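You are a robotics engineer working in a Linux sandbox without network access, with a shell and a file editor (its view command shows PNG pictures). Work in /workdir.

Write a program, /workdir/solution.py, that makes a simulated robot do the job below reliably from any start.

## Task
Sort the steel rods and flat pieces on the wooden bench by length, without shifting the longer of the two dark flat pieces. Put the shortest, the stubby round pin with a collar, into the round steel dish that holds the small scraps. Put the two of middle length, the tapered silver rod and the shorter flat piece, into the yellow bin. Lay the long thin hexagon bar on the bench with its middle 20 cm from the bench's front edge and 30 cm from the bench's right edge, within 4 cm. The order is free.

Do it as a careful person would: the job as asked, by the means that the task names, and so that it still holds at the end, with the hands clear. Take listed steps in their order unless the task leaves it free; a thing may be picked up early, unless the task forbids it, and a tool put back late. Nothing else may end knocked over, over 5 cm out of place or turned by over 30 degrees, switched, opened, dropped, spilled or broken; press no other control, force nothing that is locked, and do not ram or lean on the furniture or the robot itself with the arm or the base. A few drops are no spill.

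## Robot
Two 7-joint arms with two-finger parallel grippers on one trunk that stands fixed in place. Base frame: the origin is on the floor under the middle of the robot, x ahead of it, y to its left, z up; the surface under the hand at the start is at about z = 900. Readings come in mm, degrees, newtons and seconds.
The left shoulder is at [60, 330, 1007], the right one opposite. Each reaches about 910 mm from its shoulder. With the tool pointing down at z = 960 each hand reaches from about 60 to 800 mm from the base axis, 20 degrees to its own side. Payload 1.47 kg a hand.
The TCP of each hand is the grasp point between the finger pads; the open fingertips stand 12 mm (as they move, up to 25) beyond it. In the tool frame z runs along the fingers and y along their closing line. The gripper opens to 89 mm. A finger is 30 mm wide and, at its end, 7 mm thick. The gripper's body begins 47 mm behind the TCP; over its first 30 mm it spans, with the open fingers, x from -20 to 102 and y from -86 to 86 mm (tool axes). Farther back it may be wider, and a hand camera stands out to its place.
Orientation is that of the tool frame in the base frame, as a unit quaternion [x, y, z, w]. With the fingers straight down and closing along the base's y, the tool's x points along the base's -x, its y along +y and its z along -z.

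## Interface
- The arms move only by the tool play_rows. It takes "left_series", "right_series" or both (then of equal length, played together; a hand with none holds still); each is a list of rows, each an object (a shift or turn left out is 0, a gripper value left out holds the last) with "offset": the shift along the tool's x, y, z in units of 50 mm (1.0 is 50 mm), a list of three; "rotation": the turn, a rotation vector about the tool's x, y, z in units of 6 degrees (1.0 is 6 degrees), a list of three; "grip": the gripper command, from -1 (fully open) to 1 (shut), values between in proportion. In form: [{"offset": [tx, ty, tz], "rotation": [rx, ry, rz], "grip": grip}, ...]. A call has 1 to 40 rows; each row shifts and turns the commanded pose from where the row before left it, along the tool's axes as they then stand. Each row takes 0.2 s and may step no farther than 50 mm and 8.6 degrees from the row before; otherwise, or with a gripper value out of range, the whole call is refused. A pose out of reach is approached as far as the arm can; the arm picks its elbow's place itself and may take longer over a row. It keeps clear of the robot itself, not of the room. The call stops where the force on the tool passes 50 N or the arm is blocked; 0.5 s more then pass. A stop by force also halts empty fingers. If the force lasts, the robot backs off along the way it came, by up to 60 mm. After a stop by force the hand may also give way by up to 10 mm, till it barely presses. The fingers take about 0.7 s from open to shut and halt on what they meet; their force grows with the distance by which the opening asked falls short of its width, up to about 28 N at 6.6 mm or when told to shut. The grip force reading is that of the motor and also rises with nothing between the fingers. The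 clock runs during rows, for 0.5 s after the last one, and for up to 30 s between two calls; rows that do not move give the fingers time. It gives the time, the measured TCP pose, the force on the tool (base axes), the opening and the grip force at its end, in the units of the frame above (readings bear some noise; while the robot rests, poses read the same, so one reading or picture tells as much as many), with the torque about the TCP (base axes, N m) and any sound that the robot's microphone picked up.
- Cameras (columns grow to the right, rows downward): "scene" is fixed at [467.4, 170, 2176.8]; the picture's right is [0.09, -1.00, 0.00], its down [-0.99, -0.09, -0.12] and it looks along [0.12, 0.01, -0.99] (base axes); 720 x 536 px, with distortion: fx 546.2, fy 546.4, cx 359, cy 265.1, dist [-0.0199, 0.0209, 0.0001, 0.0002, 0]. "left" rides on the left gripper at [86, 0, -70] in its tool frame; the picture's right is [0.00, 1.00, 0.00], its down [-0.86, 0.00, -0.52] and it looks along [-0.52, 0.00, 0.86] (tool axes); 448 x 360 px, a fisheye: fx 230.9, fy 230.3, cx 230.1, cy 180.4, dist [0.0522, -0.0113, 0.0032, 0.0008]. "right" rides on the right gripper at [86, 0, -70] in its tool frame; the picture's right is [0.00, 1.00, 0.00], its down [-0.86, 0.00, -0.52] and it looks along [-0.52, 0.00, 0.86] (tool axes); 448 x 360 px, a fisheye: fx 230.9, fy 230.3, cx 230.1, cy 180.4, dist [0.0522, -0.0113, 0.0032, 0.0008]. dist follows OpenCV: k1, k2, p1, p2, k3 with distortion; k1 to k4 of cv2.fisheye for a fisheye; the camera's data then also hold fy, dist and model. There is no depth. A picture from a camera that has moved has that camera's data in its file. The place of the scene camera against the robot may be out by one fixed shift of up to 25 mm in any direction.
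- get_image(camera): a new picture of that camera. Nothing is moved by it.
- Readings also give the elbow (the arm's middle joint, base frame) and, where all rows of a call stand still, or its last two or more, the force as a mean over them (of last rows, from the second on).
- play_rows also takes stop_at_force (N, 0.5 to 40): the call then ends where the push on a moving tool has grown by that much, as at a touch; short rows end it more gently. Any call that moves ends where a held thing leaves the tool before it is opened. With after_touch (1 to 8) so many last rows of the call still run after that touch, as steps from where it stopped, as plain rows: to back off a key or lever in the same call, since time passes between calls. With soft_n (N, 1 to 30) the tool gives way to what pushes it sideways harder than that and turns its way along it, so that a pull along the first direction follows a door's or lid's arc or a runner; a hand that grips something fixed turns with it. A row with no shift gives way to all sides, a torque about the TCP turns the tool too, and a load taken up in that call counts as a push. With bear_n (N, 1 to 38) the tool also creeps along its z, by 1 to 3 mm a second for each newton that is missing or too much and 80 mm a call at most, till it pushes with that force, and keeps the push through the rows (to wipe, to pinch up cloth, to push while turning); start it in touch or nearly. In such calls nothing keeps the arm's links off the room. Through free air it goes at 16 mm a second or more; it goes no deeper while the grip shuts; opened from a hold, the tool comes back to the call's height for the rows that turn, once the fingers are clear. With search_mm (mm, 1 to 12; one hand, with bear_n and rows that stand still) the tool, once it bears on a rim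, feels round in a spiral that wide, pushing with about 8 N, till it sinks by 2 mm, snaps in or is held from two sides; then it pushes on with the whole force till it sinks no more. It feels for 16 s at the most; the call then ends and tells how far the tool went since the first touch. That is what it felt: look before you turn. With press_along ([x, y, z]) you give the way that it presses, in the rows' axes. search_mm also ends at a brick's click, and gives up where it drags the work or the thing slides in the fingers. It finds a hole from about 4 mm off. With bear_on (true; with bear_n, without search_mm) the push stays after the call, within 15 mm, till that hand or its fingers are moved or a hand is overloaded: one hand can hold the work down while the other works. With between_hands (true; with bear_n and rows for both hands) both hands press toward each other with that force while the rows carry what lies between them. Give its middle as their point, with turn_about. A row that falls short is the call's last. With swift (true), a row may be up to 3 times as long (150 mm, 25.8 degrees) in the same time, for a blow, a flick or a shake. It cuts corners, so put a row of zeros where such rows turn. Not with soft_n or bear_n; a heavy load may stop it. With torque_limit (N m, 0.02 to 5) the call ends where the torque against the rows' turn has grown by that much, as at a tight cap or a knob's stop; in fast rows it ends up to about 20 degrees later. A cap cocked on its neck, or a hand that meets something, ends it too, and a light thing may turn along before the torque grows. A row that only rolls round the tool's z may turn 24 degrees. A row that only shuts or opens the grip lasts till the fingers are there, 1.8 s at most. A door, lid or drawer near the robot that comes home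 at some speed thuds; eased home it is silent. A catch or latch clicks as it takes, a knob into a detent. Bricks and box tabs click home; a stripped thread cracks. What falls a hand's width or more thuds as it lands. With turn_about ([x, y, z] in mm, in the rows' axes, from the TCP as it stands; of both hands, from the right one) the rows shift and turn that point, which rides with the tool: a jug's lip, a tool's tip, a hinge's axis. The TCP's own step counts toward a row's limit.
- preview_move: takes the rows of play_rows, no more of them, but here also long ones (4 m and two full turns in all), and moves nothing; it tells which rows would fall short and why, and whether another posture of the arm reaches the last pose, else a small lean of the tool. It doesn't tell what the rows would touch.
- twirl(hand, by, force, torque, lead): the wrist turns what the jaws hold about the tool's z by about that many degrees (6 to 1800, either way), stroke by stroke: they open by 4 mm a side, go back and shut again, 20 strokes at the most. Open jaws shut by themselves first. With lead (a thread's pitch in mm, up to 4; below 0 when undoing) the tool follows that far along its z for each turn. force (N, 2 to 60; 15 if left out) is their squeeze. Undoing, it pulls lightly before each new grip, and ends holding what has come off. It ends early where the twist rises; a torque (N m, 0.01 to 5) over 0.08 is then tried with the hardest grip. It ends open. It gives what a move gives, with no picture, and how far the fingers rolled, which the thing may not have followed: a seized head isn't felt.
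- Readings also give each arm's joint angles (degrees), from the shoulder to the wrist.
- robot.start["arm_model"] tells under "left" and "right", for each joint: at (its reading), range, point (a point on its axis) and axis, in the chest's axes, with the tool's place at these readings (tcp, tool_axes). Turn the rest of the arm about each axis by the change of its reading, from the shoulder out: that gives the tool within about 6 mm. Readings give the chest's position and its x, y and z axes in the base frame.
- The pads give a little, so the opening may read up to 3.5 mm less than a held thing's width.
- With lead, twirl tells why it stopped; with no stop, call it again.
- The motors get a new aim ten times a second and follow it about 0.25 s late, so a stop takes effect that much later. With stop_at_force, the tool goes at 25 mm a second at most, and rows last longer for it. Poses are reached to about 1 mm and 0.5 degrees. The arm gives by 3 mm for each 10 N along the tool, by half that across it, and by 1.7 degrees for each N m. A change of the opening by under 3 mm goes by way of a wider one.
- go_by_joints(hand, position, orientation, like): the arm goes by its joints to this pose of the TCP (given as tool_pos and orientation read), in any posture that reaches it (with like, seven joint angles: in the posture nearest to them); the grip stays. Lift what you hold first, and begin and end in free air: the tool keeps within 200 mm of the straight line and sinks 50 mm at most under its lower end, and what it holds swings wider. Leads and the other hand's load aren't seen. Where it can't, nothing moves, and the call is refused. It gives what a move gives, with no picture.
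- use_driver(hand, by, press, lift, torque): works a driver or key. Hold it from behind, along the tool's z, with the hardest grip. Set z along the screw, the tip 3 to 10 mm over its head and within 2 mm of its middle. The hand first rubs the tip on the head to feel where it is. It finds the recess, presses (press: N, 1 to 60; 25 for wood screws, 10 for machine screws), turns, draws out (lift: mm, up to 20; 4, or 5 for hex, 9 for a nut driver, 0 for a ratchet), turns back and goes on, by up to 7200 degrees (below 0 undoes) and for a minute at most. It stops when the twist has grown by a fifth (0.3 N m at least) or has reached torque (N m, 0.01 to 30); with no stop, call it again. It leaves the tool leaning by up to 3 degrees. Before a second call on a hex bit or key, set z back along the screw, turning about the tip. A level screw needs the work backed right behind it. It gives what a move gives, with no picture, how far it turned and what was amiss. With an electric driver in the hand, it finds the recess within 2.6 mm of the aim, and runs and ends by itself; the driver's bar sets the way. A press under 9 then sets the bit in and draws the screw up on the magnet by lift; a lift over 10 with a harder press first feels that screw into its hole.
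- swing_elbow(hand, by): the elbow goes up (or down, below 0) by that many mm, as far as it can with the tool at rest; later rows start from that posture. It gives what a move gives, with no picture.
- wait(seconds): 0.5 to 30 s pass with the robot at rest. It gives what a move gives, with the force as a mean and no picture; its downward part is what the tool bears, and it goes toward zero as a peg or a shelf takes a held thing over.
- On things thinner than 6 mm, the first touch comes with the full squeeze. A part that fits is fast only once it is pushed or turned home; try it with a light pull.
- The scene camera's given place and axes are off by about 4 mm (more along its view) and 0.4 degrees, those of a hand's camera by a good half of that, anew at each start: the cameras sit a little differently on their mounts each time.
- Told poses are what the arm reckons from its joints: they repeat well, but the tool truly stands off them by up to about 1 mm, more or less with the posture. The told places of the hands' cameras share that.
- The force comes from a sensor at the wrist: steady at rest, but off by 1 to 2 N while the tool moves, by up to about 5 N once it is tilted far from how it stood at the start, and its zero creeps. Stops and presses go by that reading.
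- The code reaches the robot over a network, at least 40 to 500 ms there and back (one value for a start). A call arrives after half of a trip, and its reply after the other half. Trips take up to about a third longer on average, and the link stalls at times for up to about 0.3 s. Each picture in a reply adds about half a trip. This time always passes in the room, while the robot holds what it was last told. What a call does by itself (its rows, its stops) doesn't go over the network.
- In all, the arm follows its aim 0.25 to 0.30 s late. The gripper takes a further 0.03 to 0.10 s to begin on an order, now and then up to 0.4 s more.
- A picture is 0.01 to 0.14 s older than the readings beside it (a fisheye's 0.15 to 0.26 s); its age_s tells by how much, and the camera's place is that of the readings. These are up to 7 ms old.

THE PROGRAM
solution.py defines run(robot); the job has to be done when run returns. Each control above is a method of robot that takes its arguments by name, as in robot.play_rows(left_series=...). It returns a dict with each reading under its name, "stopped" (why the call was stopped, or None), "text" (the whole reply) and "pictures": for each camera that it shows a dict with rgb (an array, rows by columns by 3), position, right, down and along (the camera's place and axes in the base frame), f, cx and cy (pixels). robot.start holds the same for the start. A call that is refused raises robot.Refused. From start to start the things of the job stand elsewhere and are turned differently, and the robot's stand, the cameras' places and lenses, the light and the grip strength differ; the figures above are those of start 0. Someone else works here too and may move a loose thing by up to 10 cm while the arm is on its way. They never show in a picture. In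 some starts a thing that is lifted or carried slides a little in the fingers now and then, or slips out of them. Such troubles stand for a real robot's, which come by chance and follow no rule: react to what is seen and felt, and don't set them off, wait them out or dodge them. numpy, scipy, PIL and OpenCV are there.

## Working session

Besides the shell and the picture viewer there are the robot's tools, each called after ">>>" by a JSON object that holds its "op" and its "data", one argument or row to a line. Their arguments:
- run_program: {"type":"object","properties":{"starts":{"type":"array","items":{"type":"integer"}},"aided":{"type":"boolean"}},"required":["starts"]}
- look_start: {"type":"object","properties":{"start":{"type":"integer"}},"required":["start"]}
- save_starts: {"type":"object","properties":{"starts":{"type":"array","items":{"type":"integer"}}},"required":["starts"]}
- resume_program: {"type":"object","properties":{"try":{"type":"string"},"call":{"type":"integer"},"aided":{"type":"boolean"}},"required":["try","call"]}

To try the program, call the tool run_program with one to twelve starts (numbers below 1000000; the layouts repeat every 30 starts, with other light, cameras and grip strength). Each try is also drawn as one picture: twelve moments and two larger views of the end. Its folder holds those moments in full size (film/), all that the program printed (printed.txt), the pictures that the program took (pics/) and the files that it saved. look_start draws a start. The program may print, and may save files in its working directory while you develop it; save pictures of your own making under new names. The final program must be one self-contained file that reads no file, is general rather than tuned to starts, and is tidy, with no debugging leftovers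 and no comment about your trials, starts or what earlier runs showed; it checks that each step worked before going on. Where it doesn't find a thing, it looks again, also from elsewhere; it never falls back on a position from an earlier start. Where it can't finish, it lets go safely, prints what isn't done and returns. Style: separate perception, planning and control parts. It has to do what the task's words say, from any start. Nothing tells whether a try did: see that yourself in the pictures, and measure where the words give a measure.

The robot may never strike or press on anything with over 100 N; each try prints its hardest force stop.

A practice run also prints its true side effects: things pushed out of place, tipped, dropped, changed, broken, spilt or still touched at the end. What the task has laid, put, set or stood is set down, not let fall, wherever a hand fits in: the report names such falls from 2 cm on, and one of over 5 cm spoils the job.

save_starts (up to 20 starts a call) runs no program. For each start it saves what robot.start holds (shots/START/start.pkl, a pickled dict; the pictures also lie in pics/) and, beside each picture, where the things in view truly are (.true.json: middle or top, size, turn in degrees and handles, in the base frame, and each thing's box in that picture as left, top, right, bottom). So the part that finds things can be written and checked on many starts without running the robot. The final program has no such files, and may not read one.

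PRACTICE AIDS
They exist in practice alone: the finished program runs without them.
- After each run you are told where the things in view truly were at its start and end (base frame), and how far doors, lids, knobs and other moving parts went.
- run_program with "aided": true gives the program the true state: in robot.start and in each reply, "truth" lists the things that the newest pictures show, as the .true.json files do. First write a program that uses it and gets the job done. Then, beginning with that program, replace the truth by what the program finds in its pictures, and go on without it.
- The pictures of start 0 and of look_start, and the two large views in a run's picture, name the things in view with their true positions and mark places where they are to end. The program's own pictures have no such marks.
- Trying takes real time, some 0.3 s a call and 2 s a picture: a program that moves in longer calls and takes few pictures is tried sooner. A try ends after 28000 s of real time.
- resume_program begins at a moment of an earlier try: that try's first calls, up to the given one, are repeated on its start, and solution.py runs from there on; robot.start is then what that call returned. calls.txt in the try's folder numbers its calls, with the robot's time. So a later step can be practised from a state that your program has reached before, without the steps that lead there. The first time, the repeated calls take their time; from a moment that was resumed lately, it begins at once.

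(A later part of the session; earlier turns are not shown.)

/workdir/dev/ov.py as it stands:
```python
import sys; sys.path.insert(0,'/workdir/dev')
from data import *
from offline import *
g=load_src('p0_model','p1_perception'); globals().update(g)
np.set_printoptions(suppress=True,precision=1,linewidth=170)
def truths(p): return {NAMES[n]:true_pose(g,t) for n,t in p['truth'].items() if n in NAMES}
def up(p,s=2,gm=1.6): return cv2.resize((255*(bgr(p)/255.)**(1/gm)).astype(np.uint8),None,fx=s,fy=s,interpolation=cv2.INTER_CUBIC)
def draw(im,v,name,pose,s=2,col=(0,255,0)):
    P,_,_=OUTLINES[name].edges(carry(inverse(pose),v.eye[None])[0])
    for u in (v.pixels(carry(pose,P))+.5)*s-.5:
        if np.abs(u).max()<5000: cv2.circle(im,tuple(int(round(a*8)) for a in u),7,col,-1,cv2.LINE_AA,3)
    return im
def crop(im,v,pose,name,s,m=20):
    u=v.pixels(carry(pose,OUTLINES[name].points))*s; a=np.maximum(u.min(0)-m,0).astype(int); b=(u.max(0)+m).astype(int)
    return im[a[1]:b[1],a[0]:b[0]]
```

```bash
cd /workdir; cat src/p3_control.py src/p4_job.py
```

```text
# ======================================================================================
# Control
# ======================================================================================

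ROW_MM, ROW_DEGREES, ROWS_PER_CALL = 50.0, 6.0, 40
GRIP_TOLERANCE = 5.5


class Setback(Exception):
    """A step did not work out; the job has to look again and try anew."""


class Hand:
    """One arm with its gripper and camera."""

    def __init__(self, robot, side):
        self.robot, self.side = robot, side
        self.opening, self.load = FULL_OPENING, None
        self.read(robot.start)
        self.aim = self.pose
        self.tare()

    def read(self, reply):
        self.pose = shift(reply[f"{self.side}_tool_pos"])
        self.pose[:3, :3] = Rotation.from_quat(reply[f"{self.side}_orientation"]).as_matrix()
        self.joints = np.array(reply[f"{self.side}_joint angles"], float)
        self.width = reply[f"{self.side}_width"]
        self.wrench = np.r_[reply[f"{self.side}_ft_force"], reply[f"{self.side}_torque"]]

    def tare(self):
        self.zero = self.wrench

    def weight(self):
        return self.zero[2] - self.wrench[2]

    def lever(self):
        """Where the felt weight acts, as a level offset from the TCP."""
        torque = self.wrench[3:] - self.zero[3:]
        return 1000 * np.array([torque[1], -torque[0]]) / max(self.weight(), 1.0)

    def arrived(self, reply, aim):
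        """Take in the reply to a move and tell whether the hand is where it was sent."""
        self.read(reply)
        distance, angle = apart(self.pose, aim)
        there = reply["stopped"] is None and distance < 6 and angle < 3
        self.aim = aim if there else self.pose
        if self.load is not None and (not there or self.weight() < PIECES[self.load.name].weight / 2):
            self.read(self.robot.wait(seconds=0.5))
        if self.load is not None and not self.holds():
            raise Setback(f"the {self.load.name} has slipped from the fingers")
        return there

    def holds(self):
        return self.load is not None and abs(self.width - self.load.width) < GRIP_TOLERANCE

    def picture(self):
        return self.robot.get_image(camera=self.side)["pictures"][self.side]

    def grip(self, opening):
        if opening != self.opening:
            self.opening = opening
            command = float(np.clip(1 - 2 * opening / FULL_OPENING, -1, 1))
            self.read(self.robot.play_rows(**{f"{self.side}_series": [{"grip": command}]}))

    def waypoints(self, poses, pace, spin):
        """Evenly spaced poses along a path, at most pace mm and spin degrees apart."""
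        path = [self.aim, *poses]
        lengths = [max(np.divide(apart(a, b), (pace, spin))) + 1e-6 for a, b in zip(path, path[1:])]
        marks = np.cumsum([0.0] + lengths)
        if marks[-1] < 0.01:
            return []
        places = np.interp(np.linspace(0, marks[-1], int(np.ceil(marks[-1])) + 1)[1:], marks, range(len(path)))
        starts = np.minimum(places.astype(int), len(path) - 2)
        return [between(path[i], path[i + 1], place - i) for i, place in zip(starts, places)]

    def play(self, waypoints, **options):
        """Go through the waypoints in one call; False if it was stopped on the way."""
        rows = []
        for before, after in zip([self.aim, *waypoints], waypoints):
            step = inverse(before) @ after
            twist = Rotation.from_matrix(step[:3, :3]).as_rotvec(degrees=True)
            rows.append({"offset": (step[:3, 3] / ROW_MM).tolist(), "rotation": (twist / ROW_DEGREES).tolist()})
        return self.arrived(self.robot.play_rows(**{f"{self.side}_series": rows}, **options), waypoints[-1])

    def move(self, poses, pace=20.0, spin=4.0):
        """Follow a path that is known to be free."""
        waypoints = self.waypoints(poses, pace, spin)
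        for first in range(0, len(waypoints), ROWS_PER_CALL):
            if not self.play(waypoints[first:first + ROWS_PER_CALL]):
                raise Setback(f"the {self.side} arm was stopped on its way")

    def feel(self, poses, force, pace=5.0, spin=2.0):
        """Follow a path slowly; True if it ended early at a touch."""
        waypoints = self.waypoints(poses, pace, spin)
        return not all(self.play(waypoints[first:first + ROWS_PER_CALL], stop_at_force=force)
                       for first in range(0, len(waypoints), ROWS_PER_CALL))

    def swing(self, pose, joints):
        """Go by the joints to a pose in open air, into the given posture."""
        orientation = Rotation.from_matrix(pose[:3, :3]).as_quat().tolist()
        try:
            reply = self.robot.go_by_joints(hand=self.side, position=pose[:3, 3].tolist(),
                                            orientation=orientation, like=joints.tolist())
        except self.robot.Refused:
            return self.move([pose], pace=30.0, spin=6.0)
        if not self.arrived(reply, pose):
            raise Setback(f"the {self.side} arm was stopped on its way")

    def follow(self, route):
        """Travel along a route in short stretches, each ending with the elbow up. A load is
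        carried by rows, which are gentler and stop at once if it slips."""
        pace = 40.0 if self.load is None else 20.0
        self.move(route.out, pace)
        for part in np.array_split(range(len(route.joints)), len(route.joints) // 16 + 1):
            pose, joints = route.across[part[-1]], route.joints[part[-1]]
            if self.load is not None or close(pose, self.aim):
                self.move(route.across[part], pace)
            if not close(pose, self.aim) or abs(self.joints[2]) > 12:
                self.swing(pose, joints)
        self.move(route.into, pace)


# ======================================================================================
# The job
# ======================================================================================

MOST_ROUNDS, MOST_TRIES, MOST_REGRASPS = 60, 12, 2
TOUCH, BUMP = 2.5, 4.0      # newtons: setting a piece down, meeting something unforeseen


class Job:
    """Looks the bench over, then moves piece after piece and checks each step."""

    def __init__(self, robot):
        self.robot = robot
        self.layout = Layout()
        self.sight = Sight(self.layout)
        self.planner = Planner({side: Arm(robot.start, side) for side in SIDES}, self.layout)
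        self.hands = {side: Hand(robot, side) for side in SIDES}
        self.places = {}        # where each piece was last seen or held
        self.doubted = {}       # where a close view failed to show a piece
        self.fallen = set()     # pieces that slipped and have not been set down since
        self.tries, self.regrasps = Counter(), Counter()

    # ---- getting about and looking ---------------------------------------------------

    def route(self, hand, goal):
        return self.planner.route(hand.side, hand.aim, hand.joints[6], goal, hand.width, hand.load)

    def travel(self, hand, goal):
        route = self.route(hand, goal)
        if route is None:
            raise Setback(f"the {hand.side} hand has no clear way")
        hand.follow(route)

    def park(self, hand):
        if not close(hand.aim, rest_pose(hand.side)):
            self.travel(hand, rest_pose(hand.side))

    def take_turn(self, side):
        """Clear the way for one hand."""
        for hand in self.hands.values():
            if hand.side != side:
                self.park(hand)
        return self.hands[side]

    def unfold(self):
        for side in sorted(SIDES, key=lambda side: -SIDES[side] * self.hands[side].pose[1, 3]):
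            pose = rest_pose(side)
            self.hands[side].swing(pose, self.planner.arms[side].solve(pose[None])[0][0])

    def view(self, hand):
        return self.sight.view(hand.picture(), hand.side, hand.pose, hand.width)

    def views(self, viewpoints):
        """Pictures from those viewpoints that can be reached; the hand that is out goes first."""
        parked = {side: close(hand.aim, rest_pose(side)) for side, hand in self.hands.items()}
        views = []
        for side, pose in sorted(viewpoints, key=lambda viewpoint: (parked[viewpoint[0]], viewpoint[0])):
            hand = self.take_turn(side)
            route = self.route(hand, pose)
            if route is not None:
                hand.follow(route)
                hand.grip(FULL_OPENING)
                views.append(self.view(hand))
        return views

    def survey(self, variant, focus):
        """Look over the whole bench, each variant from other places, and closely where the piece
        in focus and any missing ones last were."""
        views, viewpoints = [], []
        if self.layout.corner is None:
            views = self.views(survey_row(400, 400, 25, variant))
            if not self.sight.find_bench(views):
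                raise Setback("the edges of the bench were not seen")
        front = self.layout.corner[0]
        if not views or front > 270:
            viewpoints += survey_row(front + 200, 380, 25, variant)
        viewpoints += survey_row(front + 395, 320, 40, variant)
        for name, place in self.places.items():
            if name == focus or name not in self.layout.poses:
                viewpoints += self.planner.close_views(place)
        self.sight.survey(views + self.views(viewpoints))
        self.places.update({name: middle_of(name, pose) for name, pose in self.layout.poses.items()})

    def still_there(self, hand, name):
        """Whether a piece is seen where it should be. A survey that has found it unmoved since
        overrules a close view that fails again."""
        if self.sight.confirm(self.view(hand), name):
            return True
        earlier, self.doubted[name] = self.doubted.get(name), middle_of(name, self.layout.poses[name])
        return earlier is not None and np.linalg.norm(earlier - self.doubted[name]) < 9

    # ---- picking up ------------------------------------------------------------------

    def hover(self, hand, plan):
        """Hover over a piece until a fresh look agrees with the plan."""
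        name = plan.grasp.load.name
        for _ in range(4):
            self.travel(hand, plan.grasp.hover)
            hand.grip(plan.grasp.opening)
            if not self.still_there(hand, name):
                raise Setback(f"the {name} is not where it was")
            plan = self.planner.plan(name, [hand.side], near=hand.aim)
            if plan is None:
                break
            if close(plan.grasp.hover, hand.aim):
                return plan
        raise Setback(f"no grasp of the {name} was found")

    def grasp(self, hand, grasp):
        """Reach round a piece and shut the fingers on it."""
        name = grasp.load.name
        hand.grip(grasp.opening)
        hand.tare()
        if not hand.feel([grasp.hover, grasp.tool], BUMP) and self.still_there(hand, name):
            hand.grip(0.0)
            if abs(hand.width - grasp.load.width) < GRIP_TOLERANCE:
                hand.load = grasp.load
                del self.layout.poses[name]
                return
            hand.grip(grasp.opening)
        self.planner.failed.append(grasp.tool)
        hand.move([grasp.hover], pace=12.0)
        raise Setback(f"the {name} was not met as planned")

    def lift(self, hand):
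        """Raise the load a little and make sure that it hangs freely, balanced and deep enough."""
        planned, gripped = hand.load, hand.width
        name, piece = planned.name, PIECES[planned.name]
        hand.move([shift(LIFT * Z) @ hand.aim], pace=8.0)
        hand.load = self.sight.in_hand(self.view(hand), planned)
        centre = centre_of(name, hand.pose @ hand.load.hold) - hand.pose[:3, 3]
        torque = piece.weight * np.linalg.norm(hand.lever() - centre[:2]) / 1000
        balanced = 0.65 < hand.weight() / piece.weight < 1.5 and torque < 0.2
        slide, swing = apart(hand.load.hold, planned.hold)
        firm = gripped - hand.width < 1.5 and (swing < 6 if name == PIN else slide < 8)
        if not (balanced and firm) and self.regrasps[name] < MOST_REGRASPS:
            self.regrasps[name] += 1
            raise Setback(f"the {name} does not sit well in the fingers")
        hand.move(self.planner.off_the_edge(hand.side, hand.aim, hand.load))

    # ---- setting down ----------------------------------------------------------------

    def bring(self, hand, final):
        """Carry the load until a fresh look agrees with the placing that was planned."""
        name, choose = hand.load.name, self.planner.placing if final else self.planner.stopover
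        placing = choose(hand.side, hand.load, hand.aim)
        for _ in range(4):
            if placing is None:
                break
            self.travel(hand, placing.path[0])
            view = self.view(hand)
            hand.load = self.sight.in_hand(view, hand.load)
            if final and GOALS[name] is not None and not self.sight.in_place(view, GOALS[name], hand.load):
                raise Setback(f"the {GOALS[name]} is not where it was")
            placing = choose(hand.side, hand.load, hand.aim)
            if placing is not None and close(placing.path[0], hand.aim):
                return placing
        raise Setback(f"there is no way to set the {name} down as planned")

    def touch_down(self, hand, rest):
        """Lower the load until it touches; how far above its planned rest that happened."""
        if not hand.feel([shift(-22 * Z) @ rest], TOUCH, pace=1.5):
            raise Setback(f"the {hand.load.name} found nothing to rest on")
        return hand.pose[2, 3] - rest[2, 3]

    def lay(self, hand, rest):
        """Lower the load until all its weight is borne. If one end touches first, it levels
        itself between the pads."""
        self.touch_down(hand, rest)
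        for _ in range(8):
            if hand.weight() < 1.0:
                break
            hand.move([shift(-1.5 * Z) @ hand.aim])

    def seat_pin(self, hand, rest):
        """Stand the pin on the floor of the dish. While it meets scraps instead, which it might
        topple from, ease them aside."""
        above = shift(16 * Z)
        for _ in range(2):
            if self.touch_down(hand, rest) < 4:
                return
            for start, stroke in self.planner.nudges(hand.side, hand.load, rest):
                hand.move([above @ rest, above @ start], pace=8.0, spin=3.0)
                self.touch_down(hand, start)
                raised = shift(1.0 * Z) @ hand.aim
                hand.move([raised], pace=2.0)
                hand.feel([shift(stroke) @ raised], BUMP, pace=2.0)
                hand.move([above @ raised], pace=8.0)
            hand.move([above @ rest], pace=8.0, spin=3.0)
        self.touch_down(hand, rest)

    def release(self, hand, opening):
        """Open the fingers, at first only a little, and note where the piece is left."""
        (name, hold, _), hand.load = hand.load, None
        self.sight.note(name, hand.pose @ hold)
        self.places[name] = middle_of(name, self.layout.poses[name])
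        self.fallen.discard(name)
        hand.grip(hand.width + 4)
        hand.grip(opening)

    def set_down(self, hand, placing, final, last_try=False):
        """Lower the load along a placing and let go; False, drawn back, if something is in its way.
        Low in the bin, it may come to rest on what lies there."""
        name, (*way_in, rest) = hand.load.name, placing.path
        hand.move(way_in[:1])
        if hand.feel(way_in[1:], BUMP):
            low = final and GOALS[name] == BIN and (hand.pose @ hand.load.hold)[2, 3] < BENCH_Z + 55
            if not (low and (name == ROD or last_try)):
                nearest = int(np.argmin([apart(pose, hand.pose)[0] for pose in way_in]))
                hand.move([shift(8 * Z) @ hand.aim, *way_in[:max(nearest, 1)][::-1]], pace=10.0)
                return False
        elif final and name == PIN and upright(rest @ hand.load.hold):
            self.seat_pin(hand, rest)
        else:
            self.lay(hand, rest)
        self.release(hand, placing.opening)
        hand.move(placing.way_out, pace=12.0)
        if not self.still_there(hand, name):
            raise Setback(f"the {name} is not seen as it was set down")
        return True

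    def move_piece(self, plan):
        hand = self.take_turn(plan.side)
        plan = self.hover(hand, plan)
        self.grasp(hand, plan.grasp)
        self.lift(hand)
        for last_try in (False, False, True):
            if self.set_down(hand, self.bring(hand, plan.final), plan.final, last_try):
                return
        raise Setback(f"something is in the way of the {hand.load.name}")

    def let_go(self, hand):
        """Empty a hand: set its load down at a free spot, or else right where it is."""
        if hand.holds():
            try:
                self.set_down(hand, self.bring(hand, False), False)
            except Setback as setback:
                print(f"Note: {setback}.")
        if hand.holds():
            hand.feel([shift((BENCH_Z - hand.pose[2, 3]) * Z) @ hand.aim], TOUCH, pace=3.0)
            self.release(hand, hand.width + 14)
        if hand.load is not None:
            (name, hold, width), hand.load = hand.load, None
            self.places[name] = middle_of(name, hand.pose @ hold)
            self.fallen.add(name)
            hand.grip(width)

    # ---- the whole -------------------------------------------------------------------

    def left_to_do(self):
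        return [name for name in GOALS if not self.layout.sorted(name)]

    def next_plan(self):
        """The first piece that is easily taken to its goal, or else the least awkward move. The
        flat piece goes into the bin before the rod if it can. What fell is set down anew."""
        plans = []
        for name in GOALS:
            wanted = name in self.fallen or not self.layout.sorted(name)
            known = name in self.layout.poses and GOALS[name] in (None, *self.layout.poses)
            plan = self.planner.plan(name) if wanted and known and self.tries[name] < MOST_TRIES else None
            if plan is not None:
                early = name == ROD and not self.layout.sorted(SHORT_FLAT)
                plans.append((plan.cost + 20 * early + 40 * (not plan.final), plan))
                if plans[-1][0] < 6:
                    break
        return min(plans, key=lambda entry: entry[0])[1] if plans else None

    def work(self):
        """Move pieces while the layout is known; survey at first, after a setback and at the end."""
        informed, focus, surveys = False, None, 0
        for variant in range(MOST_ROUNDS):
            try:
                plan = self.next_plan() if informed else None
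                if plan is not None:
                    focus, surveys = plan.grasp.load.name, 0
                    self.tries[focus] += 1
                    self.move_piece(plan)
                    focus = None
                elif surveys < (4 if self.left_to_do() or not informed else 1):
                    surveys += 1
                    for hand in self.hands.values():
                        self.let_go(hand)
                    self.survey(variant, focus)
                    informed = True
                else:
                    return
            except Setback as setback:
                print(f"Looking again: {setback}.")
                informed = False

    def finish(self):
        for hand in self.hands.values():
            try:
                self.let_go(hand)
                self.park(hand)
            except (Setback, self.robot.Refused) as trouble:
                print(f"The {hand.side} hand stays where it is: {trouble}.")
        for name in GOALS:
            if not self.layout.sorted(name):
                print(f"Not done: the {name} was not seen at its goal.")
            elif name in self.fallen:
                print(f"Not done properly: the {name} fell to its goal and could not be taken up again.")
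            else:
                print(f"Done: the {name} is at its goal.")


def run(robot):
    job = Job(robot)
    try:
        job.unfold()
        job.work()
    except (Setback, robot.Refused) as trouble:
        print(f"Giving up: {trouble}.")
    job.finish()
```

```bash
cd /workdir; cat dev/shim.py; cat dev/ev.sh dev/brief.sh dev/tr.sh; ls dev; cat /tmp/ed.py; cat /tmp/stub.py
```

```text
"""Development harness: loads the parts, logs calls and pictures; truth (if given) is only reported."""
import sys,pickle,time,traceback; sys.path.insert(0,'/workdir/dev')
import numpy as np
from offline import load_src,NAMES,true_pose
np.set_printoptions(suppress=True,precision=1,linewidth=170)

import builtins
def print(*a,**k):
    k.pop('file',None)
    with open('trace.txt','a') as f: builtins.print(*a,file=f,**k)
def both(*a):
    print(*a); builtins.print(*a)

class Spy:
    def __init__(s,robot): s.r=robot; s.start=robot.start; s.Refused=robot.Refused; s.truth={}; s.n=0; s.last=robot.start
    def __getattr__(s,name):
        f=getattr(s.r,name)
        def call(**k):
            s.n+=1
            try: r=f(**k)
            except s.Refused as e:
                print(f"  #{s.n} REFUSED {name}",e); raise
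            moved=[]
            for t in r.get('truth') or []:
                if t['name']=='steel offcut':
                    key=t['name']+str(min(range(4),key=lambda i:np.linalg.norm(np.subtract(s.truth['steel offcut%d'%i]['centre'],t['centre'])) if 'steel offcut%d'%i in s.truth else 22))
                    t=dict(t,name=key)
                o=s.truth.get(t['name'])
                if o and 'centre' in t and np.linalg.norm(np.subtract(o['centre'],t['centre']))>3: moved.append(f"{t['name']}->{t['centre']} {t['yaw']} {t['tilt']}")
                s.truth[t['name']]=t
            if name=='get_image':
                r['pictures'][k['camera']]['truth']={t['name']:t for t in r.get('truth') or []}; r['pictures'][k['camera']]['call']=s.n; r['pictures'][k['camera']]['things']=r.get('truth')
                print(f"  #{s.n} picture {k['camera']}",*moved)
            else:
                s.last=r; h=k.get('hand') or ('left' if 'left_series' in k else 'right' if 'right_series' in k else s.h); s.h=h
                rows=k.get(h+'_series',[]); extra={a:b for a,b in k.items() if a in('stop_at_force','by')}
                print(f"  #{s.n} t{r['t']} {name[:5]} {h[0]} n{len(rows)} {extra or ''} p{r[h+'_tool_pos']} w{r[h+'_width']} F{r[h+'_ft_force']} q{np.round(r[h+'_joint angles']).astype(int)}",(r['stopped'] or '')[:110],*moved,*[v for a,v in r.items() if 'sound' in a or 'hear' in a])
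            return r
        return call

def make(prepare=None):
    g=load_src('p0_model','p1_perception','p2_plan','p3_control','p4_job'); log=[]; g['print']=both
    V=g['View']; init=V.__init__
    def keep(s,*a): init(s,*a); s.args=a
    V.__init__=keep
    S=g['Sight']; fits=[]; _fit=g['fit']
    def spy_fit(*a,**k):
        m=_fit(*a,**k); fits.append((m.pose,m.support,m.length)); return m
    g['fit']=spy_fit
    def wrap(name):
        f=getattr(S,name)
        def call(s,views,*a):
            vs=views if isinstance(views,list) else [views]; t=time.process_time(); fits.clear()
            entry={'what':name,'views':[v.args for v in vs],'args':[tuple(x) if isinstance(x,tuple) else x for x in a],'before':dict(s.layout.poses),'corner':s.layout.corner,'mount':{k:list(v) for k,v in s.mount_errors.items()},'clutter':None}
            r=f(s,views,*a); entry['after']=dict(s.layout.poses); entry['result']=tuple(r) if isinstance(r,tuple) else r; log.append(entry)
            if name=='survey' and s.layout.clutter is not None: entry['clutter']=s.layout.clutter[2]<=0
            report(g,s.layout,entry,time.process_time()-t,len(log)-1,fits)
            return r
        setattr(S,name,call)
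    for n in ('find_bench','survey','in_place','confirm','in_hand'): wrap(n)
    J=g['Job']; mp=J.move_piece
    def move_piece(s,plan):
        both('PLAN',plan.grasp.load.name,plan.side,'final' if plan.final else 'RELAY',round(plan.cost,2),'tilt',round(np.degrees(np.arccos(min(1,-plan.grasp.tool[2,2]))))); return mp(s,plan)
    J.move_piece=move_piece
    H=g['Hand']; lv=H.lever
    def lever(s):
        r=lv(s); c=g['carry'](s.pose@s.load.hold,g['PIECES'][s.load.name].centre[None])[0]-s.pose[:3,3]
        print(f'    weight {s.weight():.2f} lever {r} expected {c[:2]}'); return r
    H.lever=lever
    td=J.touch_down
    def touch_down(s,*a):
        r=td(s,*a); print(f'    touch {r:.1f}'); return r
    J.touch_down=touch_down
    if prepare: prepare(g)
    def run(robot):
        try: g['run'](Spy(robot))
        except Exception: both(traceback.format_exc())
        pickle.dump(log,open('log.pkl','wb'))
    return run

def report(g,layout,entry,seconds,index,fits):
    T={}
    for v in entry['views']: T.update(v[0].get('truth',{}))
    T={NAMES[n]:true_pose(g,t) for n,t in T.items() if n in NAMES}
    mid=g['middle_of']
    def sup(p):
        near=[f for f in fits if g['apart'](f[0],p)[0]<6 and g['apart'](f[0],p)[1]<4]
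        return f" s{max(f[1] for f in near):.2f}" if near else ''
    def say(n,p):
        return f"{n[:7]} {mid(n,p).round()} {g['bearing'](g['long_axis'](n,p)):.0f}/{np.degrees(np.arccos(min(1,p[2,2]))):.0f}"+sup(p)+(f" err{mid(n,p)-mid(n,T[n])}" if n in T else '')
    head=f"    [{index}] {entry['what']} {seconds:.1f}s"
    if entry['what']=='find_bench': print(head,layout.corner)
    elif entry['what']=='in_hand': print(head,entry['result'][1][:3,3],'was',entry['args'][0][1][:3,3],say(entry['result'][0],entry['views'][0][2]@entry['result'][1]))
    elif entry['what']=='survey':
        print(head,len(entry['views']),'views; MISSING',[n for n in g['POSTURES'] if n not in layout.poses])
        for n,p in layout.poses.items(): print('       ',say(n,p))
    else:
        n=entry['args'][0]; print(head,entry['result'],say(n,layout.poses[n]) if n in layout.poses else n+' GONE')
#!/bin/bash
export OMP_NUM_THREADS=1 OPENBLAS_NUM_THREADS=1; w=$1; shift; cd /workdir
python dev/evalp.py $w 0 "$@" > /tmp/o0 2>&1 & python dev/evalp.py $w 1 "$@" > /tmp/o1 2>&1; wait; cat /tmp/o0 /tmp/o1 > /tmp/ev_$w.txt
#!/bin/bash
/workdir/dev/tr.sh $1 ${2:-190} | grep -vE "^  #[0-9]+ (t[0-9.]+ (go_by|play_) [lr] n[0-9]+  p[^q]*q\[[^]]*\] *$|picture [a-z]* *$)"
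#!/bin/bash
sed -e 's/steel offcut[0-9]->\[[^]]*\] [-0-9.]* [0-9]*//g; s/stopped in row \([0-9]*\) ([a-z]* hand): the force on the tool changed.*pose now/FORCE\1/; s/; the commanded pose is now the measured one//; s/stop_at_force/saf/; s/\.0\([],]\)/\1/g' /workdir/runs/$1/trace.txt | cut -c1-${2:-200}
__pycache__
base.py
brief.sh
build.sh
calbin.py
data.py
ev.sh
evalp.py
evround.py
ex1.py
geo.py
handdata.py
kin.py
lyingtest.py
margins.py
mont.py
nograsp.py
offline.py
ov.py
ov_arm.py
pin2.py
pintest.py
plantest.py
rect.py
seefit.py
seehand.py
shelf.py
shim.py
show.py
tab.py
tr.sh
vptest.py
def sub(f,a,b):
    f='/workdir/src/'+f+'.py'; s=open(f).read(); assert s.count(a)==1,(f,a,s.count(a)); open(f,'w').write(s.replace(a,b))
def between(f,a,b,new):
    f='/workdir/src/'+f+'.py'; s=open(f).read(); i=s.index(a); j=s.index(b,i); open(f,'w').write(s[:i]+new+s[j:])
import sys
sys.path.insert(0,'/workdir/dev')
from shim import make
run=make()
```

```bash
cd /workdir; cat dev/evalp.py; cat dev/margins.py; cat dev/seefit.py
```

```text
"""Replays logged looks: evalp.py KINDS PART [run prefixes]. s survey (no prior), f follow, c confirm, w confirm at wrong places, h in hand."""
import sys,time; sys.path.insert(0,'/workdir/dev')
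from seefit import *
mid=middle_of
def err(n,p,t):
    d=mid(n,p)-mid(n,t); c=long_axis(n,p)@long_axis(n,t)
    if n==DISH: a=0
    elif n==PIN: a=abs(np.degrees(np.arccos(np.clip(p[2,2],-1,1))-np.arccos(np.clip(t[2,2],-1,1))))
    else: a=np.degrees(np.arccos(min(1,c if n==ROD else abs(c))))
    return d,a
def replay(r,what):
    lg=log(r); rng=np.random.default_rng(0); mount=None; surveys=0; seen=[]
    for i,e in enumerate(lg):
        k=e['what']; L=Layout(); S=Sight(L); L.corner=e['corner']; L.poses=dict(e['before']); T={}
        if 'mount' in e: mount=e['mount']
        elif k=='survey' and mount is None:
            for a in e['views']: S.view(*a)
            mount=S.mount_errors
        for a in e['views']: T.update(truths(a[0]))
        def views():
            vs=[View(*a) for a in e['views']]; S.mount_errors=mount; S.adjust(vs); fits.clear(); return vs
        if k=='survey' and 's' in what:
            key=np.concatenate([T[n][:3,3] if n in T else np.zeros(3) for n in PIECES])
            if any(np.abs(key-o).max()<15 for o in seen): continue
            seen.append(key); L.poses=L.poses if 'p' in what else {}; vs=views(); ch=Chart(vs,L.corner-10,L.corner+(BENCH_DEPTH-8,BENCH_LENGTH,0))
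            for n in POSTURES:
                fits.clear(); S.locate(n,ch); p=L.poses.get(n); s=f'{r} {i} survey {n[:7]} '
                if n not in T: print(s,'NOTRUTH',p is not None); continue
                ms=[m for o,m in fits if m.length>150 and S.possible(n,m.pose)]
                good=[m for m in ms if np.linalg.norm(err(n,m.pose,T[n])[0])<12]; bad=[m for m in ms if np.linalg.norm(err(n,m.pose,T[n])[0])>40]
                for tag,x in (('true',good),('false',bad)):
                    m=max(x,key=lambda m:(m.support-.4)*m.length**.5,default=None); s+=f'{tag} {m.support:.2f} {m.length:.0f} ' if m else f'{tag} 0 0 '
                if p is None: s+='MISSING'
                else: d,a=err(n,p,T[n]); s+=f'err {d} {a:.1f}'+(' BAD' if np.linalg.norm(d)>7 or a>6 else '')
                print(s,flush=True)
                if p is None or np.linalg.norm(d)>12: L.poses[n]=T[n] if n!=PIN else L.poses.pop(n,T[n])
        elif k in('follow','in_place') and 'f' in what:
            n=e['args'][0]; v=views()[0]; ok=S.in_place(v,n,Load(*e['args'][1]))
            if n in T:
                m=max([m for o,m in fits],key=S.merit); d,a=err(n,L.poses[n],T[n]) if ok else (np.zeros(3),99)
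                print(r,i,'follow',n[:7],f'{m.support:.2f} {m.length:.0f} with',e['args'][1][0][:7],'err',T[n][:3,:3].T@d,'prior',T[n][:3,:3].T@err(n,e['before'][n],T[n])[0],f'{a:.1f}','BAD' if np.linalg.norm(d)>5 or a>3 else '')
        elif k=='confirm' and e['args'][0] in T:
            n=e['args'][0]; moved=np.linalg.norm(err(n,L.poses[n],T[n])[0])
            if 'c' in what:
                v=views()[0]; ok=S.confirm(v,n); m=([f for o,f in fits if f.pose is L.poses[n]] or [max([f for o,f in fits],key=S.merit)])[0]; d,a=err(n,m.pose,T[n])
                print(r,i,'confirm',n[:7],ok,f'{m.support:.2f} {m.length:.0f} w {v.width:.0f} h {v.tool[2,3]-900:.0f} moved {moved:.0f} err {d} {a:.1f}','BAD' if ok!=(moved<9) or (ok and np.linalg.norm(d)>6) else '')
            if 'w' in what and not L.sorted(n) and moved<9:
                v=views()[0]; P=e['before'][n]; c=mid(n,P)
                for _ in range(3):
                    a=rng.uniform(0,6.3); dd=rng.uniform(20,100)
                    L.poses[n]=shift(c+dd*np.array([np.cos(a),np.sin(a),0]))@turn(Z,rng.uniform(-15,15))@shift(-c)@P; fits.clear()
                    ok=S.confirm(v,n); m=([f for o,f in fits if f.pose is L.poses[n]] or [max([f for o,f in fits],key=S.merit)])[0]
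                    print(r,i,'wrong',n[:7],ok,f'{m.support:.2f} {m.length:.0f} off {dd:.0f}','BAD' if ok else '')
        elif k=='in_hand' and 'h' in what:
            ld=Load(*e['args'][0]); n=ld.name; a=e['views'][0]
            if n not in T: continue
            if n!=PIN and i and any(x['what']=='in_hand' for x in lg[max(i-3,0):i]):
                ld=Load(*[x for x in lg[max(i-3,0):i] if x['what']=='in_hand'][0]['args'][0])
            new=S.in_hand(views()[0],ld); p=a[2]@new.hold; q=a[2]@ld.hold
            tilt=[t['tilt'] for k,t in a[0]['truth'].items() if NAMES.get(k)==n][0]; tl=lambda p:np.degrees(np.arccos(min(1,p[2,2])))
            d=a[2][:3,:3].T@(mid(n,p)-mid(n,T[n])); d0=a[2][:3,:3].T@(mid(n,q)-mid(n,T[n])); m=Match(OUTLINES[n],p,[View(*a)] and views())
            print(r,i,'hand',n[:7],f'{m.support:.2f} {m.length:.0f} err',d,'prior err',d0,f'tilt {tilt} mine {tl(p):.1f} prior {tl(q):.1f}','same' if new is ld else 'CHANGED','BAD' if np.linalg.norm(d)>5 or abs(tilt-tl(p))>3 else '',flush=True)
if __name__=='__main__':
    rs=[r for r in runs() if len(sys.argv)<4 or any(r.startswith(x) for x in sys.argv[3:])]
    for r in rs[int(sys.argv[2])::2]: replay(r,sys.argv[1])
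import sys,re,numpy as np
from collections import defaultdict
D=defaultdict(list)
for l in open(sys.argv[1]):
    w=l.split()
    if len(w)>3 and w[2]=='survey' and 'true' in w:
        i=w.index('true'); D['survey '+w[3]].append([float(w[i+1]),float(w[i+2]),float(w[i+4]),float(w[i+5])])
    elif len(w)>3 and w[2] in('confirm','wrong'):
        i=[k for k,x in enumerate(w) if x in('True','False')][0]
        if w[2]=='wrong' or float(w[w.index('moved')+1])<5: D[w[2]+' '+w[3]].append([float(w[i+1]),float(w[i+2]),w[i]=='True'])
q=lambda x,p:np.round(np.percentile(x,p),2)
for k in sorted(D):
    a=np.array(D[k])
    if k.startswith('survey'): t=a[a[:,0]>0]; print(k,len(a),'unfound',len(a)-len(t),'true',q(t[:,0],[0,10,50]),'false',q(a[:,2],[50,90,100]))
    elif k.startswith('confirm'): print(k,len(a),'rejected',int((1-a[:,2]).sum()),q(a[:,0],[0,10,50]))
    else: print(k,len(a),'accepted',int(a[:,2].sum()),np.sort(a[a[:,2]>0,0])[-4:])
"""seefit.py RUN INDEX NAME: repeats a logged look and shows the fitted outline (green) and the truth (red) in each view."""
import sys; sys.path.insert(0,'/workdir/dev')
from ov import *
from collections import namedtuple
Load=namedtuple('Load','name hold width')
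fits=[]; _fit=g['fit']
def spy_fit(*a,**k):
    m=_fit(*a,**k); fits.append((a[0],m)); return m
g['fit']=spy_fit
def redo(r,i,lg=None):
    lg=lg or log(r); e=lg[i]; L=Layout(); S=Sight(L)
    vs=[View(*a) for a in e['views']]; S.mount_errors=e['mount']; S.adjust(vs)
    L.corner=e['corner']; L.poses=dict(e['before']); fits.clear()
    T={}
    for a in e['views']: T.update(truths(a[0]))
    args=[Load(*x) if isinstance(x,tuple) else x for x in e['args']]
    res=getattr(S,e['what'])(vs if e['what'] in('survey','find_bench') else vs[0],*args)
    return e,L,S,vs,T,res
if __name__=='__main__':
    r,i,n=sys.argv[1],int(sys.argv[2]),globals()[sys.argv[3]]
    e,L,S,vs,T,res=redo(r,i)
    print(e['what'],[ (t['name'],t['centre'],t['yaw'],t['tilt']) for a in e['views'] for k,t in a[0]['truth'].items() if NAMES.get(k)==n][:1])
    mine=vs[0].tool@res.hold if e['what']=='in_hand' else L.poses.get(n)
    ms=[m for o,m in fits if o is OUTLINES[n]]
    for m in sorted(ms,key=lambda m:-S.merit(m))[:8]+ms[-1:]: print(middle_of(n,m.pose),f'{bearing(long_axis(n,m.pose)):.0f} up {long_axis(n,m.pose)[2]:.2f} sup {m.support:.2f} len {m.length:.0f}',S.possible(n,m.pose))
    ims=[]; s=4 if len(vs)>1 else 2
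    for pose,col in ((mine,(0,255,0)),(T.get(n,e['before'].get(n)),None if len(vs)>1 else (0,0,255))):
        if pose is None: continue
        for v,a in zip(vs,e['views']):
            u=v.pixels(middle_of(n,pose)[None])[0]
            if len(vs)==1: ims.append(draw(up(a[0],2),v,n,pose,2,col))
            elif 20<u[0]<430 and 20<u[1]<340:
                im=up(a[0],s)
                if col: draw(im,v,n,pose,s,col)
                im=cv2.copyMakeBorder(im,200,200,200,200,0); c=(u*s).astype(int)+200
                ims.append(im[c[1]-170:c[1]+170,c[0]-170:c[0]+170])
    cv2.imwrite('/workdir/v/fit.png',mont(ims,5 if len(vs)>1 else 2))
```

```bash
cd /workdir; dev/brief.sh 015_start34 170 | sed -n 1,70p
```

```text
    [0] find_bench 0.1s [ 346.5 -647.5  900. ]
    [1] survey 15.8s 12 views; MISSING []
        yellow  [564. 430. 963.] -17/0 s0.71 err[0.9 0.2 0.8]
        longer  [570.  39. 904.] 0/0 s0.65 err[-0.1 -1.  -0. ]
        scrap d [832. 121. 921.] 0/0 s0.60 err[ 1.5  0.1 -0. ]
        hexagon [ 570. -142.  910.] 0/0 s0.66 err[-0.2 -1.7 -0.5]
        shorter [603.   8. 911.] 89/4 s0.69 err[-0.5 -1.2 -0.9]
        tapered [420. 182. 914.] -116/0 s0.72 err[ 0.2 -1.2  0. ]
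        collare [566. 284. 955.] 179/0 s0.57 err[1.1 0.2 0. ]
PLAN collared pin left final 1.35 tilt 40
    [2] confirm 0.2s True collare [566. 284. 954.] 179/0 s0.69 err[ 0.5 -0.4 -0.1]
  #45 t83.3 play_ l n17 {'saf': 4.0} p[553.4, 282.3, 955.8] w57.9 F[0.4, -0.3, -0.7] q[ -9 -11  11 147 -40   6  48] 
    [3] confirm 0.2s True collare [565. 284. 955.] 179/0 s0.80 err[-0.1 -0.5  0.5]
  #48 t87.5 play_ l n6  p[553.1, 282.5, 995.6] w24.0 F[0.6, -0.2, -5.3] q[  0 -16   5 145 -28  13  37]  locating pin->[565, 284, 995] 94.0 0
    [4] in_hand 0.4s [-25.8  -0.   50.2] was [-25.8  -0.   50.2] collare [566. 284. 995.] 41/0 s0.76 err[ 0.5 -0.   0.6]
    weight 4.60 lever [ 8.7 13. ] expected [12.4  1.5]
  #50 t90.5 play_ l n6  p[637.5, 227.3, 1014.5] w24.0 F[-0.1, -0.6, -5.5] q[  6   0   4 127 -16  15  20]  locating pin->[649, 227, 1014] 83.0 1
  #51 t92.6 play_ l n6  p[708.7, 154.9, 1012.7] w24.0 F[-0.1, -0.5, -5.1] q[  6  15   9 108  -6  17   4]  locating pin->[720, 152, 1012] 72.0 0
    [5] in_hand 0.4s [-25.8  -0.   50.2] was [-25.8  -0.   50.2] collare [ 721.  152. 1012.] 45/0 s0.75 err[ 0.8 -0.3  1.7]
    [6] in_place 0.0s True scrap d [830. 121. 921.] -0/0 s0.69 err[0.2 0.1 0. ]
  #54 t101.0 play_ l n25 {'saf': 4.0} p[817.8, 123.8, 987.8] w24.0 F[0, -0.7, -4.9] q[10 39  7 76 -9 25  5]  locating pin->[829, 121, 987] 72.0 0
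  #55 t103.9 play_ l n27 {'saf': 2.5} p[817, 124.5, 976.9] w24.0 F[0.5, -0.5, -2.6] q[10 40  7 77 -9 24  6] FORCE11 l locating pin->[829, 121, 976] 72.0 2
  #56 t105.2 wait l n0  p[817, 124.4, 976.9] w24.0 F[0, -0.4, -3.4] q[10 40  7 77 -9 24  6] 
    touch 7.9
  #57 t107.0 play_ l n5  p[818.6, 126.1, 989] w24.0 F[-0.1, -0.8, -4.9] q[ 9 42 10 67 -9 37 -4]  locating pin->[830, 121, 987] 64.0 9
  #58 t110.2 play_ l n26 {'saf': 2.5} p[819.3, 125.6, 976.3] w24.0 F[0.3, -1, -2.6] q[  9  43  10  68 -10  35  -4] FORCE12 l locating pin->[831, 121, 974] 64.0 9
  #59 t111.4 wait l n0  p[819.4, 125.7, 976.3] w24.0 F[0, -1.1, -3.4] q[  9  43  10  68 -10  35  -4] 
    touch 3.5
  #61 t114.5 play_ l n6 {'saf': 4.0} p[823.9, 115.5, 976.9] w24.0 F[0.1, -0.6, -4.8] q[ 10  45   9  65 -10  36  -3]  locating pin->[835, 111, 975] 64.0 9
  #62 t116.1 play_ l n3  p[819.1, 125.6, 992.4] w23.7 F[0.1, -0.6, -4.6] q[ 9 42 10 67 -9 37 -4]  locating pin->[831, 121, 990] 60.0 9
  #63 t118.2 play_ l n7  p[817.2, 124.4, 986.2] w23.7 F[0.2, -1, -5] q[11 37  5 83 -7 14 13]  locating pin->[830, 122, 986] 73.0 7
  #64 t121.8 play_ l n26 {'saf': 2.5} p[817, 124.8, 971.2] w23.7 F[0.5, -1, -2.8] q[11 38  4 84 -7 12 13] FORCE14 l locating pin->[830, 122, 971] 73.0 7
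  #65 t123.1 wait l n0  p[817, 124.8, 971.2] w23.7 F[0.2, -1.1, -3.2] q[11 38  4 84 -7 12 13] 
    touch 0.9
  #67 t126.0 play_ l n6 {'saf': 4.0} p[812.8, 131.3, 975] w23.7 F[-0.6, -0.2, -0.7] q[11 37  5 85 -7 12 13] FORCE6 li locating pin->[826, 129, 971] 72.0 6 
  #68 t127.3 wait l n0  p[812.7, 130.8, 974.7] w23.7 F[0.2, 0.3, 2.1] q[11 37  4 85 -7 12 13] 
  #69 t128.6 play_ l n2  p[817.3, 123.7, 984.9] w23.7 F[0, -1.1, -5] q[11 38  5 83 -7 14 13]  locating pin->[831, 121, 981] 72.0 6
  #71 t133.2 play_ l n26 {'saf': 2.5} p[819.3, 121.9, 979] w23.7 F[0.3, -0.6, -2.9] q[12 43  6 68 -6 35 12] FORCE8 li locating pin->[832, 119, 972] 74.0 12
  #72 t134.4 wait l n0  p[819.2, 121.9, 979] w23.7 F[0.2, -0.4, -3.1] q[12 43  6 68 -6 35 12] 
    touch 6.2
  #74 t137.4 play_ l n6 {'saf': 4.0} p[828.2, 128.1, 979.6] w23.7 F[0.3, -0.9, -5.1] q[11 45  6 64 -6 37 11]  locating pin->[841, 125, 973] 74.0 12
  #75 t138.8 play_ l n3  p[818.8, 122, 995.4] w23.7 F[0.1, -0.9, -5.2] q[12 42  6 66 -6 38 12]  locating pin->[831, 120, 989] 74.0 12
  #76 t141.2 play_ l n8  p[817.1, 125.7, 986.4] w23.7 F[0.6, -0.9, -4.7] q[  9  38   8  82 -12  15  -1]  locating pin->[830, 121, 982] 60.0 6
  #77 t143.6 play_ l n26 {'saf': 2.5} p[816.6, 125.5, 979.4] w23.7 F[0.2, -1.1, -2.7] q[  9  38   8  83 -12  13  -1] FORCE8 li locating pin->[830, 121, 975] 60.0 6
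  #78 t145.0 wait l n0  p[816.7, 125.6, 979.4] w23.7 F[-0.1, -0.8, -2.9] q[  9  38   8  83 -12  14  -1] 
    touch 9.1
  #80 t148.0 play_ l n6 {'saf': 4.0} p[807.6, 120.1, 979.2] w23.7 F[0.3, -1.1, -5] q[ 10  36   7  86 -12  13   0]  locating pin->[821, 115, 975] 60.0 6
  #81 t149.4 play_ l n3  p[817.4, 125.3, 995.2] w23.7 F[-0.1, -1.1, -4.9] q[  8  37   8  82 -11  16  -2]  locating pin->[830, 121, 991] 60.0 6
  #82 t150.9 play_ l n4  p[818.8, 123.5, 984.2] w23.7 F[0.1, -0.9, -4.6] q[11 40  6 76 -8 25  5]  locating pin->[832, 120, 979] 67.0 5
  #83 t153.6 play_ l n26 {'saf': 2.5} p[819.3, 124.2, 976.1] w23.7 F[0.2, -0.7, -2.8] q[11 40  6 76 -9 24  5] FORCE9 li locating pin->[832, 121, 971] 67.0 5
  #84 t154.9 wait l n0  p[819.3, 124.2, 976.1] w23.7 F[0.2, -0.9, -3] q[11 40  6 76 -9 24  5] 
    touch 7.1
  #85 t156.7 play_ l n5  p[818.2, 125.1, 988.6] w23.7 F[0.3, -0.6, -5] q[ 9 42  9 67 -9 37 -4]  locating pin->[830, 121, 982] 59.0 12
  #86 t159.4 play_ l n26 {'saf': 2.5} p[818.8, 125.4, 979.2] w23.7 F[0.2, -0.9, -2.8] q[ 9 43  9 68 -9 36 -4] FORCE9 li locating pin->[831, 121, 972] 59.0 12
  #87 t160.7 wait l n0  p[818.8, 125.4, 979.2] w23.7 F[-0.1, -0.7, -3.4] q[ 9 43  9 68 -9 36 -4] 
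    touch 6.4
  #89 t163.6 play_ l n6 {'saf': 4.0} p[823.8, 115.6, 979] w23.7 F[0, -0.5, -4.7] q[ 10  45   9  64 -10  37  -3]  locating pin->[836, 111, 972] 59.0 12
  #90 t165.2 play_ l n3  p[818.4, 125.7, 996.2] w23.7 F[-0.1, -1.3, -4.8] q[ 9 42  9 66 -9 38 -4]  locating pin->[830, 121, 989] 59.0 12
  #91 t167.5 play_ l n7  p[817.1, 123.9, 985.7] w23.7 F[-0.2, -1.2, -5] q[12 38  4 82 -7 15 13]  locating pin->[831, 121, 981] 72.0 6
  #92 t170.5 play_ l n26 {'saf': 2.5} p[817.4, 124.5, 975.1] w23.7 F[0.5, -1.3, -2.9] q[12 38  4 83 -7 13 13] FORCE11 l locating pin->[831, 121, 971] 72.0 6
  #93 t171.8 wait l n0  p[817.4, 124.5, 975.1] w23.7 F[0.2, -1.2, -3.3] q[12 38  4 83 -7 14 13] 
    touch 4.8
  #95 t174.8 play_ l n6 {'saf': 4.0} p[811.8, 133.2, 975.7] w23.7 F[-0.1, -1, -4.7] q[11 37  5 86 -6 12 12]  locating pin->[825, 130, 972] 72.0 6
  #96 t176.2 play_ l n3  p[817.4, 124, 991.5] w23.7 F[0.1, -1.1, -5] q[12 37  4 82 -6 16 13]  locating pin->[831, 121, 987] 72.0 6
  #97 t178.6 play_ l n7  p[817.6, 122.7, 987.8] w23.7 F[-0.1, -0.9, -5] q[12 42  5 68 -5 36 12]  locating pin->[830, 120, 981] 74.0 12
  #98 t181.4 play_ l n26 {'saf': 2.5} p[818.5, 122.5, 979] w23.7 F[0, -1.1, -2.2] q[12 42  5 69 -6 34 12] FORCE10 l locating pin->[831, 120, 972] 74.0 12
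  #99 t182.6 wait l n0  p[818.5, 122.5, 979] w23.7 F[0, -1, -2.8] q[12 42  5 69 -6 34 12] 
    touch 6.2
  #101 t185.8 play_ l n6 {'saf': 4.0} p[827.3, 128.3, 979.6] w23.7 F[0.3, -1.2, -5] q[11 44  5 65 -5 36 11]  locating pin->[840, 126, 973] 74.0 12
  #102 t187.1 play_ l n3  p[817.8, 123.4, 995.7] w23.7 F[0.2, -0.8, -4.7] q[12 42  5 67 -5 37 12]  locating pin->[831, 121, 989] 74.0 12
```

```bash
cd /workdir; export OMP_NUM_THREADS=1; python dev/seefit.py 015_start34 10 SHORT_FLAT; cp v/fit.png v/fit_a.png;  python dev/seefit.py 015_start35 11 SHORT_FLAT; python -c "
import cv2,numpy as np
a=cv2.imread('v/fit_a.png');b=cv2.imread('v/fit.png');cv2.imwrite('v/fit2.png',cv2.resize(np.vstack([a,b]),None,fx=.75,fy=.75))"
```

```text
confirm [('sawn flat bar', [603.0, 9.0, 912.0], -90.0, 4)]
[604.7 -33.7 912.7] 90 up 0.07 sup 0.82 len 672 True
[604.7 -20.3 912.9] 90 up 0.07 sup 0.78 len 697 True
[604.7  -6.8 913.3] 90 up 0.07 sup 0.79 len 654 True
[604.7 -46.8 912.3] 90 up 0.07 sup 0.78 len 667 True
[604.7 -59.2 912. ] 90 up 0.07 sup 0.78 len 656 True
[604.6 -73.6 911.6] 90 up 0.07 sup 0.77 len 629 True
[604.7  10.5 913.5] 90 up 0.07 sup 0.69 len 732 True
[604.7  10.5 913.5] 90 up 0.07 sup 0.69 len 732 True
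[572.8   9.1 912.1] 90 up 0.07 sup 0.41 len 686 True
confirm [('sawn flat bar', [472.0, 61.0, 913.0], -88.0, 4)]
[476.7   3.  912.6] 92 up 0.08 sup 0.80 len 712 True
[476.2  15.8 912.8] 92 up 0.08 sup 0.79 len 681 True
[475.8  29.2 913. ] 92 up 0.08 sup 0.77 len 681 True
[477.1 -11.9 912.3] 92 up 0.08 sup 0.76 len 685 True
[477.5 -24.2 912.1] 92 up 0.08 sup 0.74 len 664 True
[474.9  58.9 913.3] 92 up 0.08 sup 0.71 len 673 True
[474.9  58.9 913.3] 92 up 0.08 sup 0.71 len 673 True
[474.9  58.9 913.3] 92 up 0.08 sup 0.71 len 673 True
[443.4  57.  912.4] 91 up 0.08 sup 0.41 len 627 True
```

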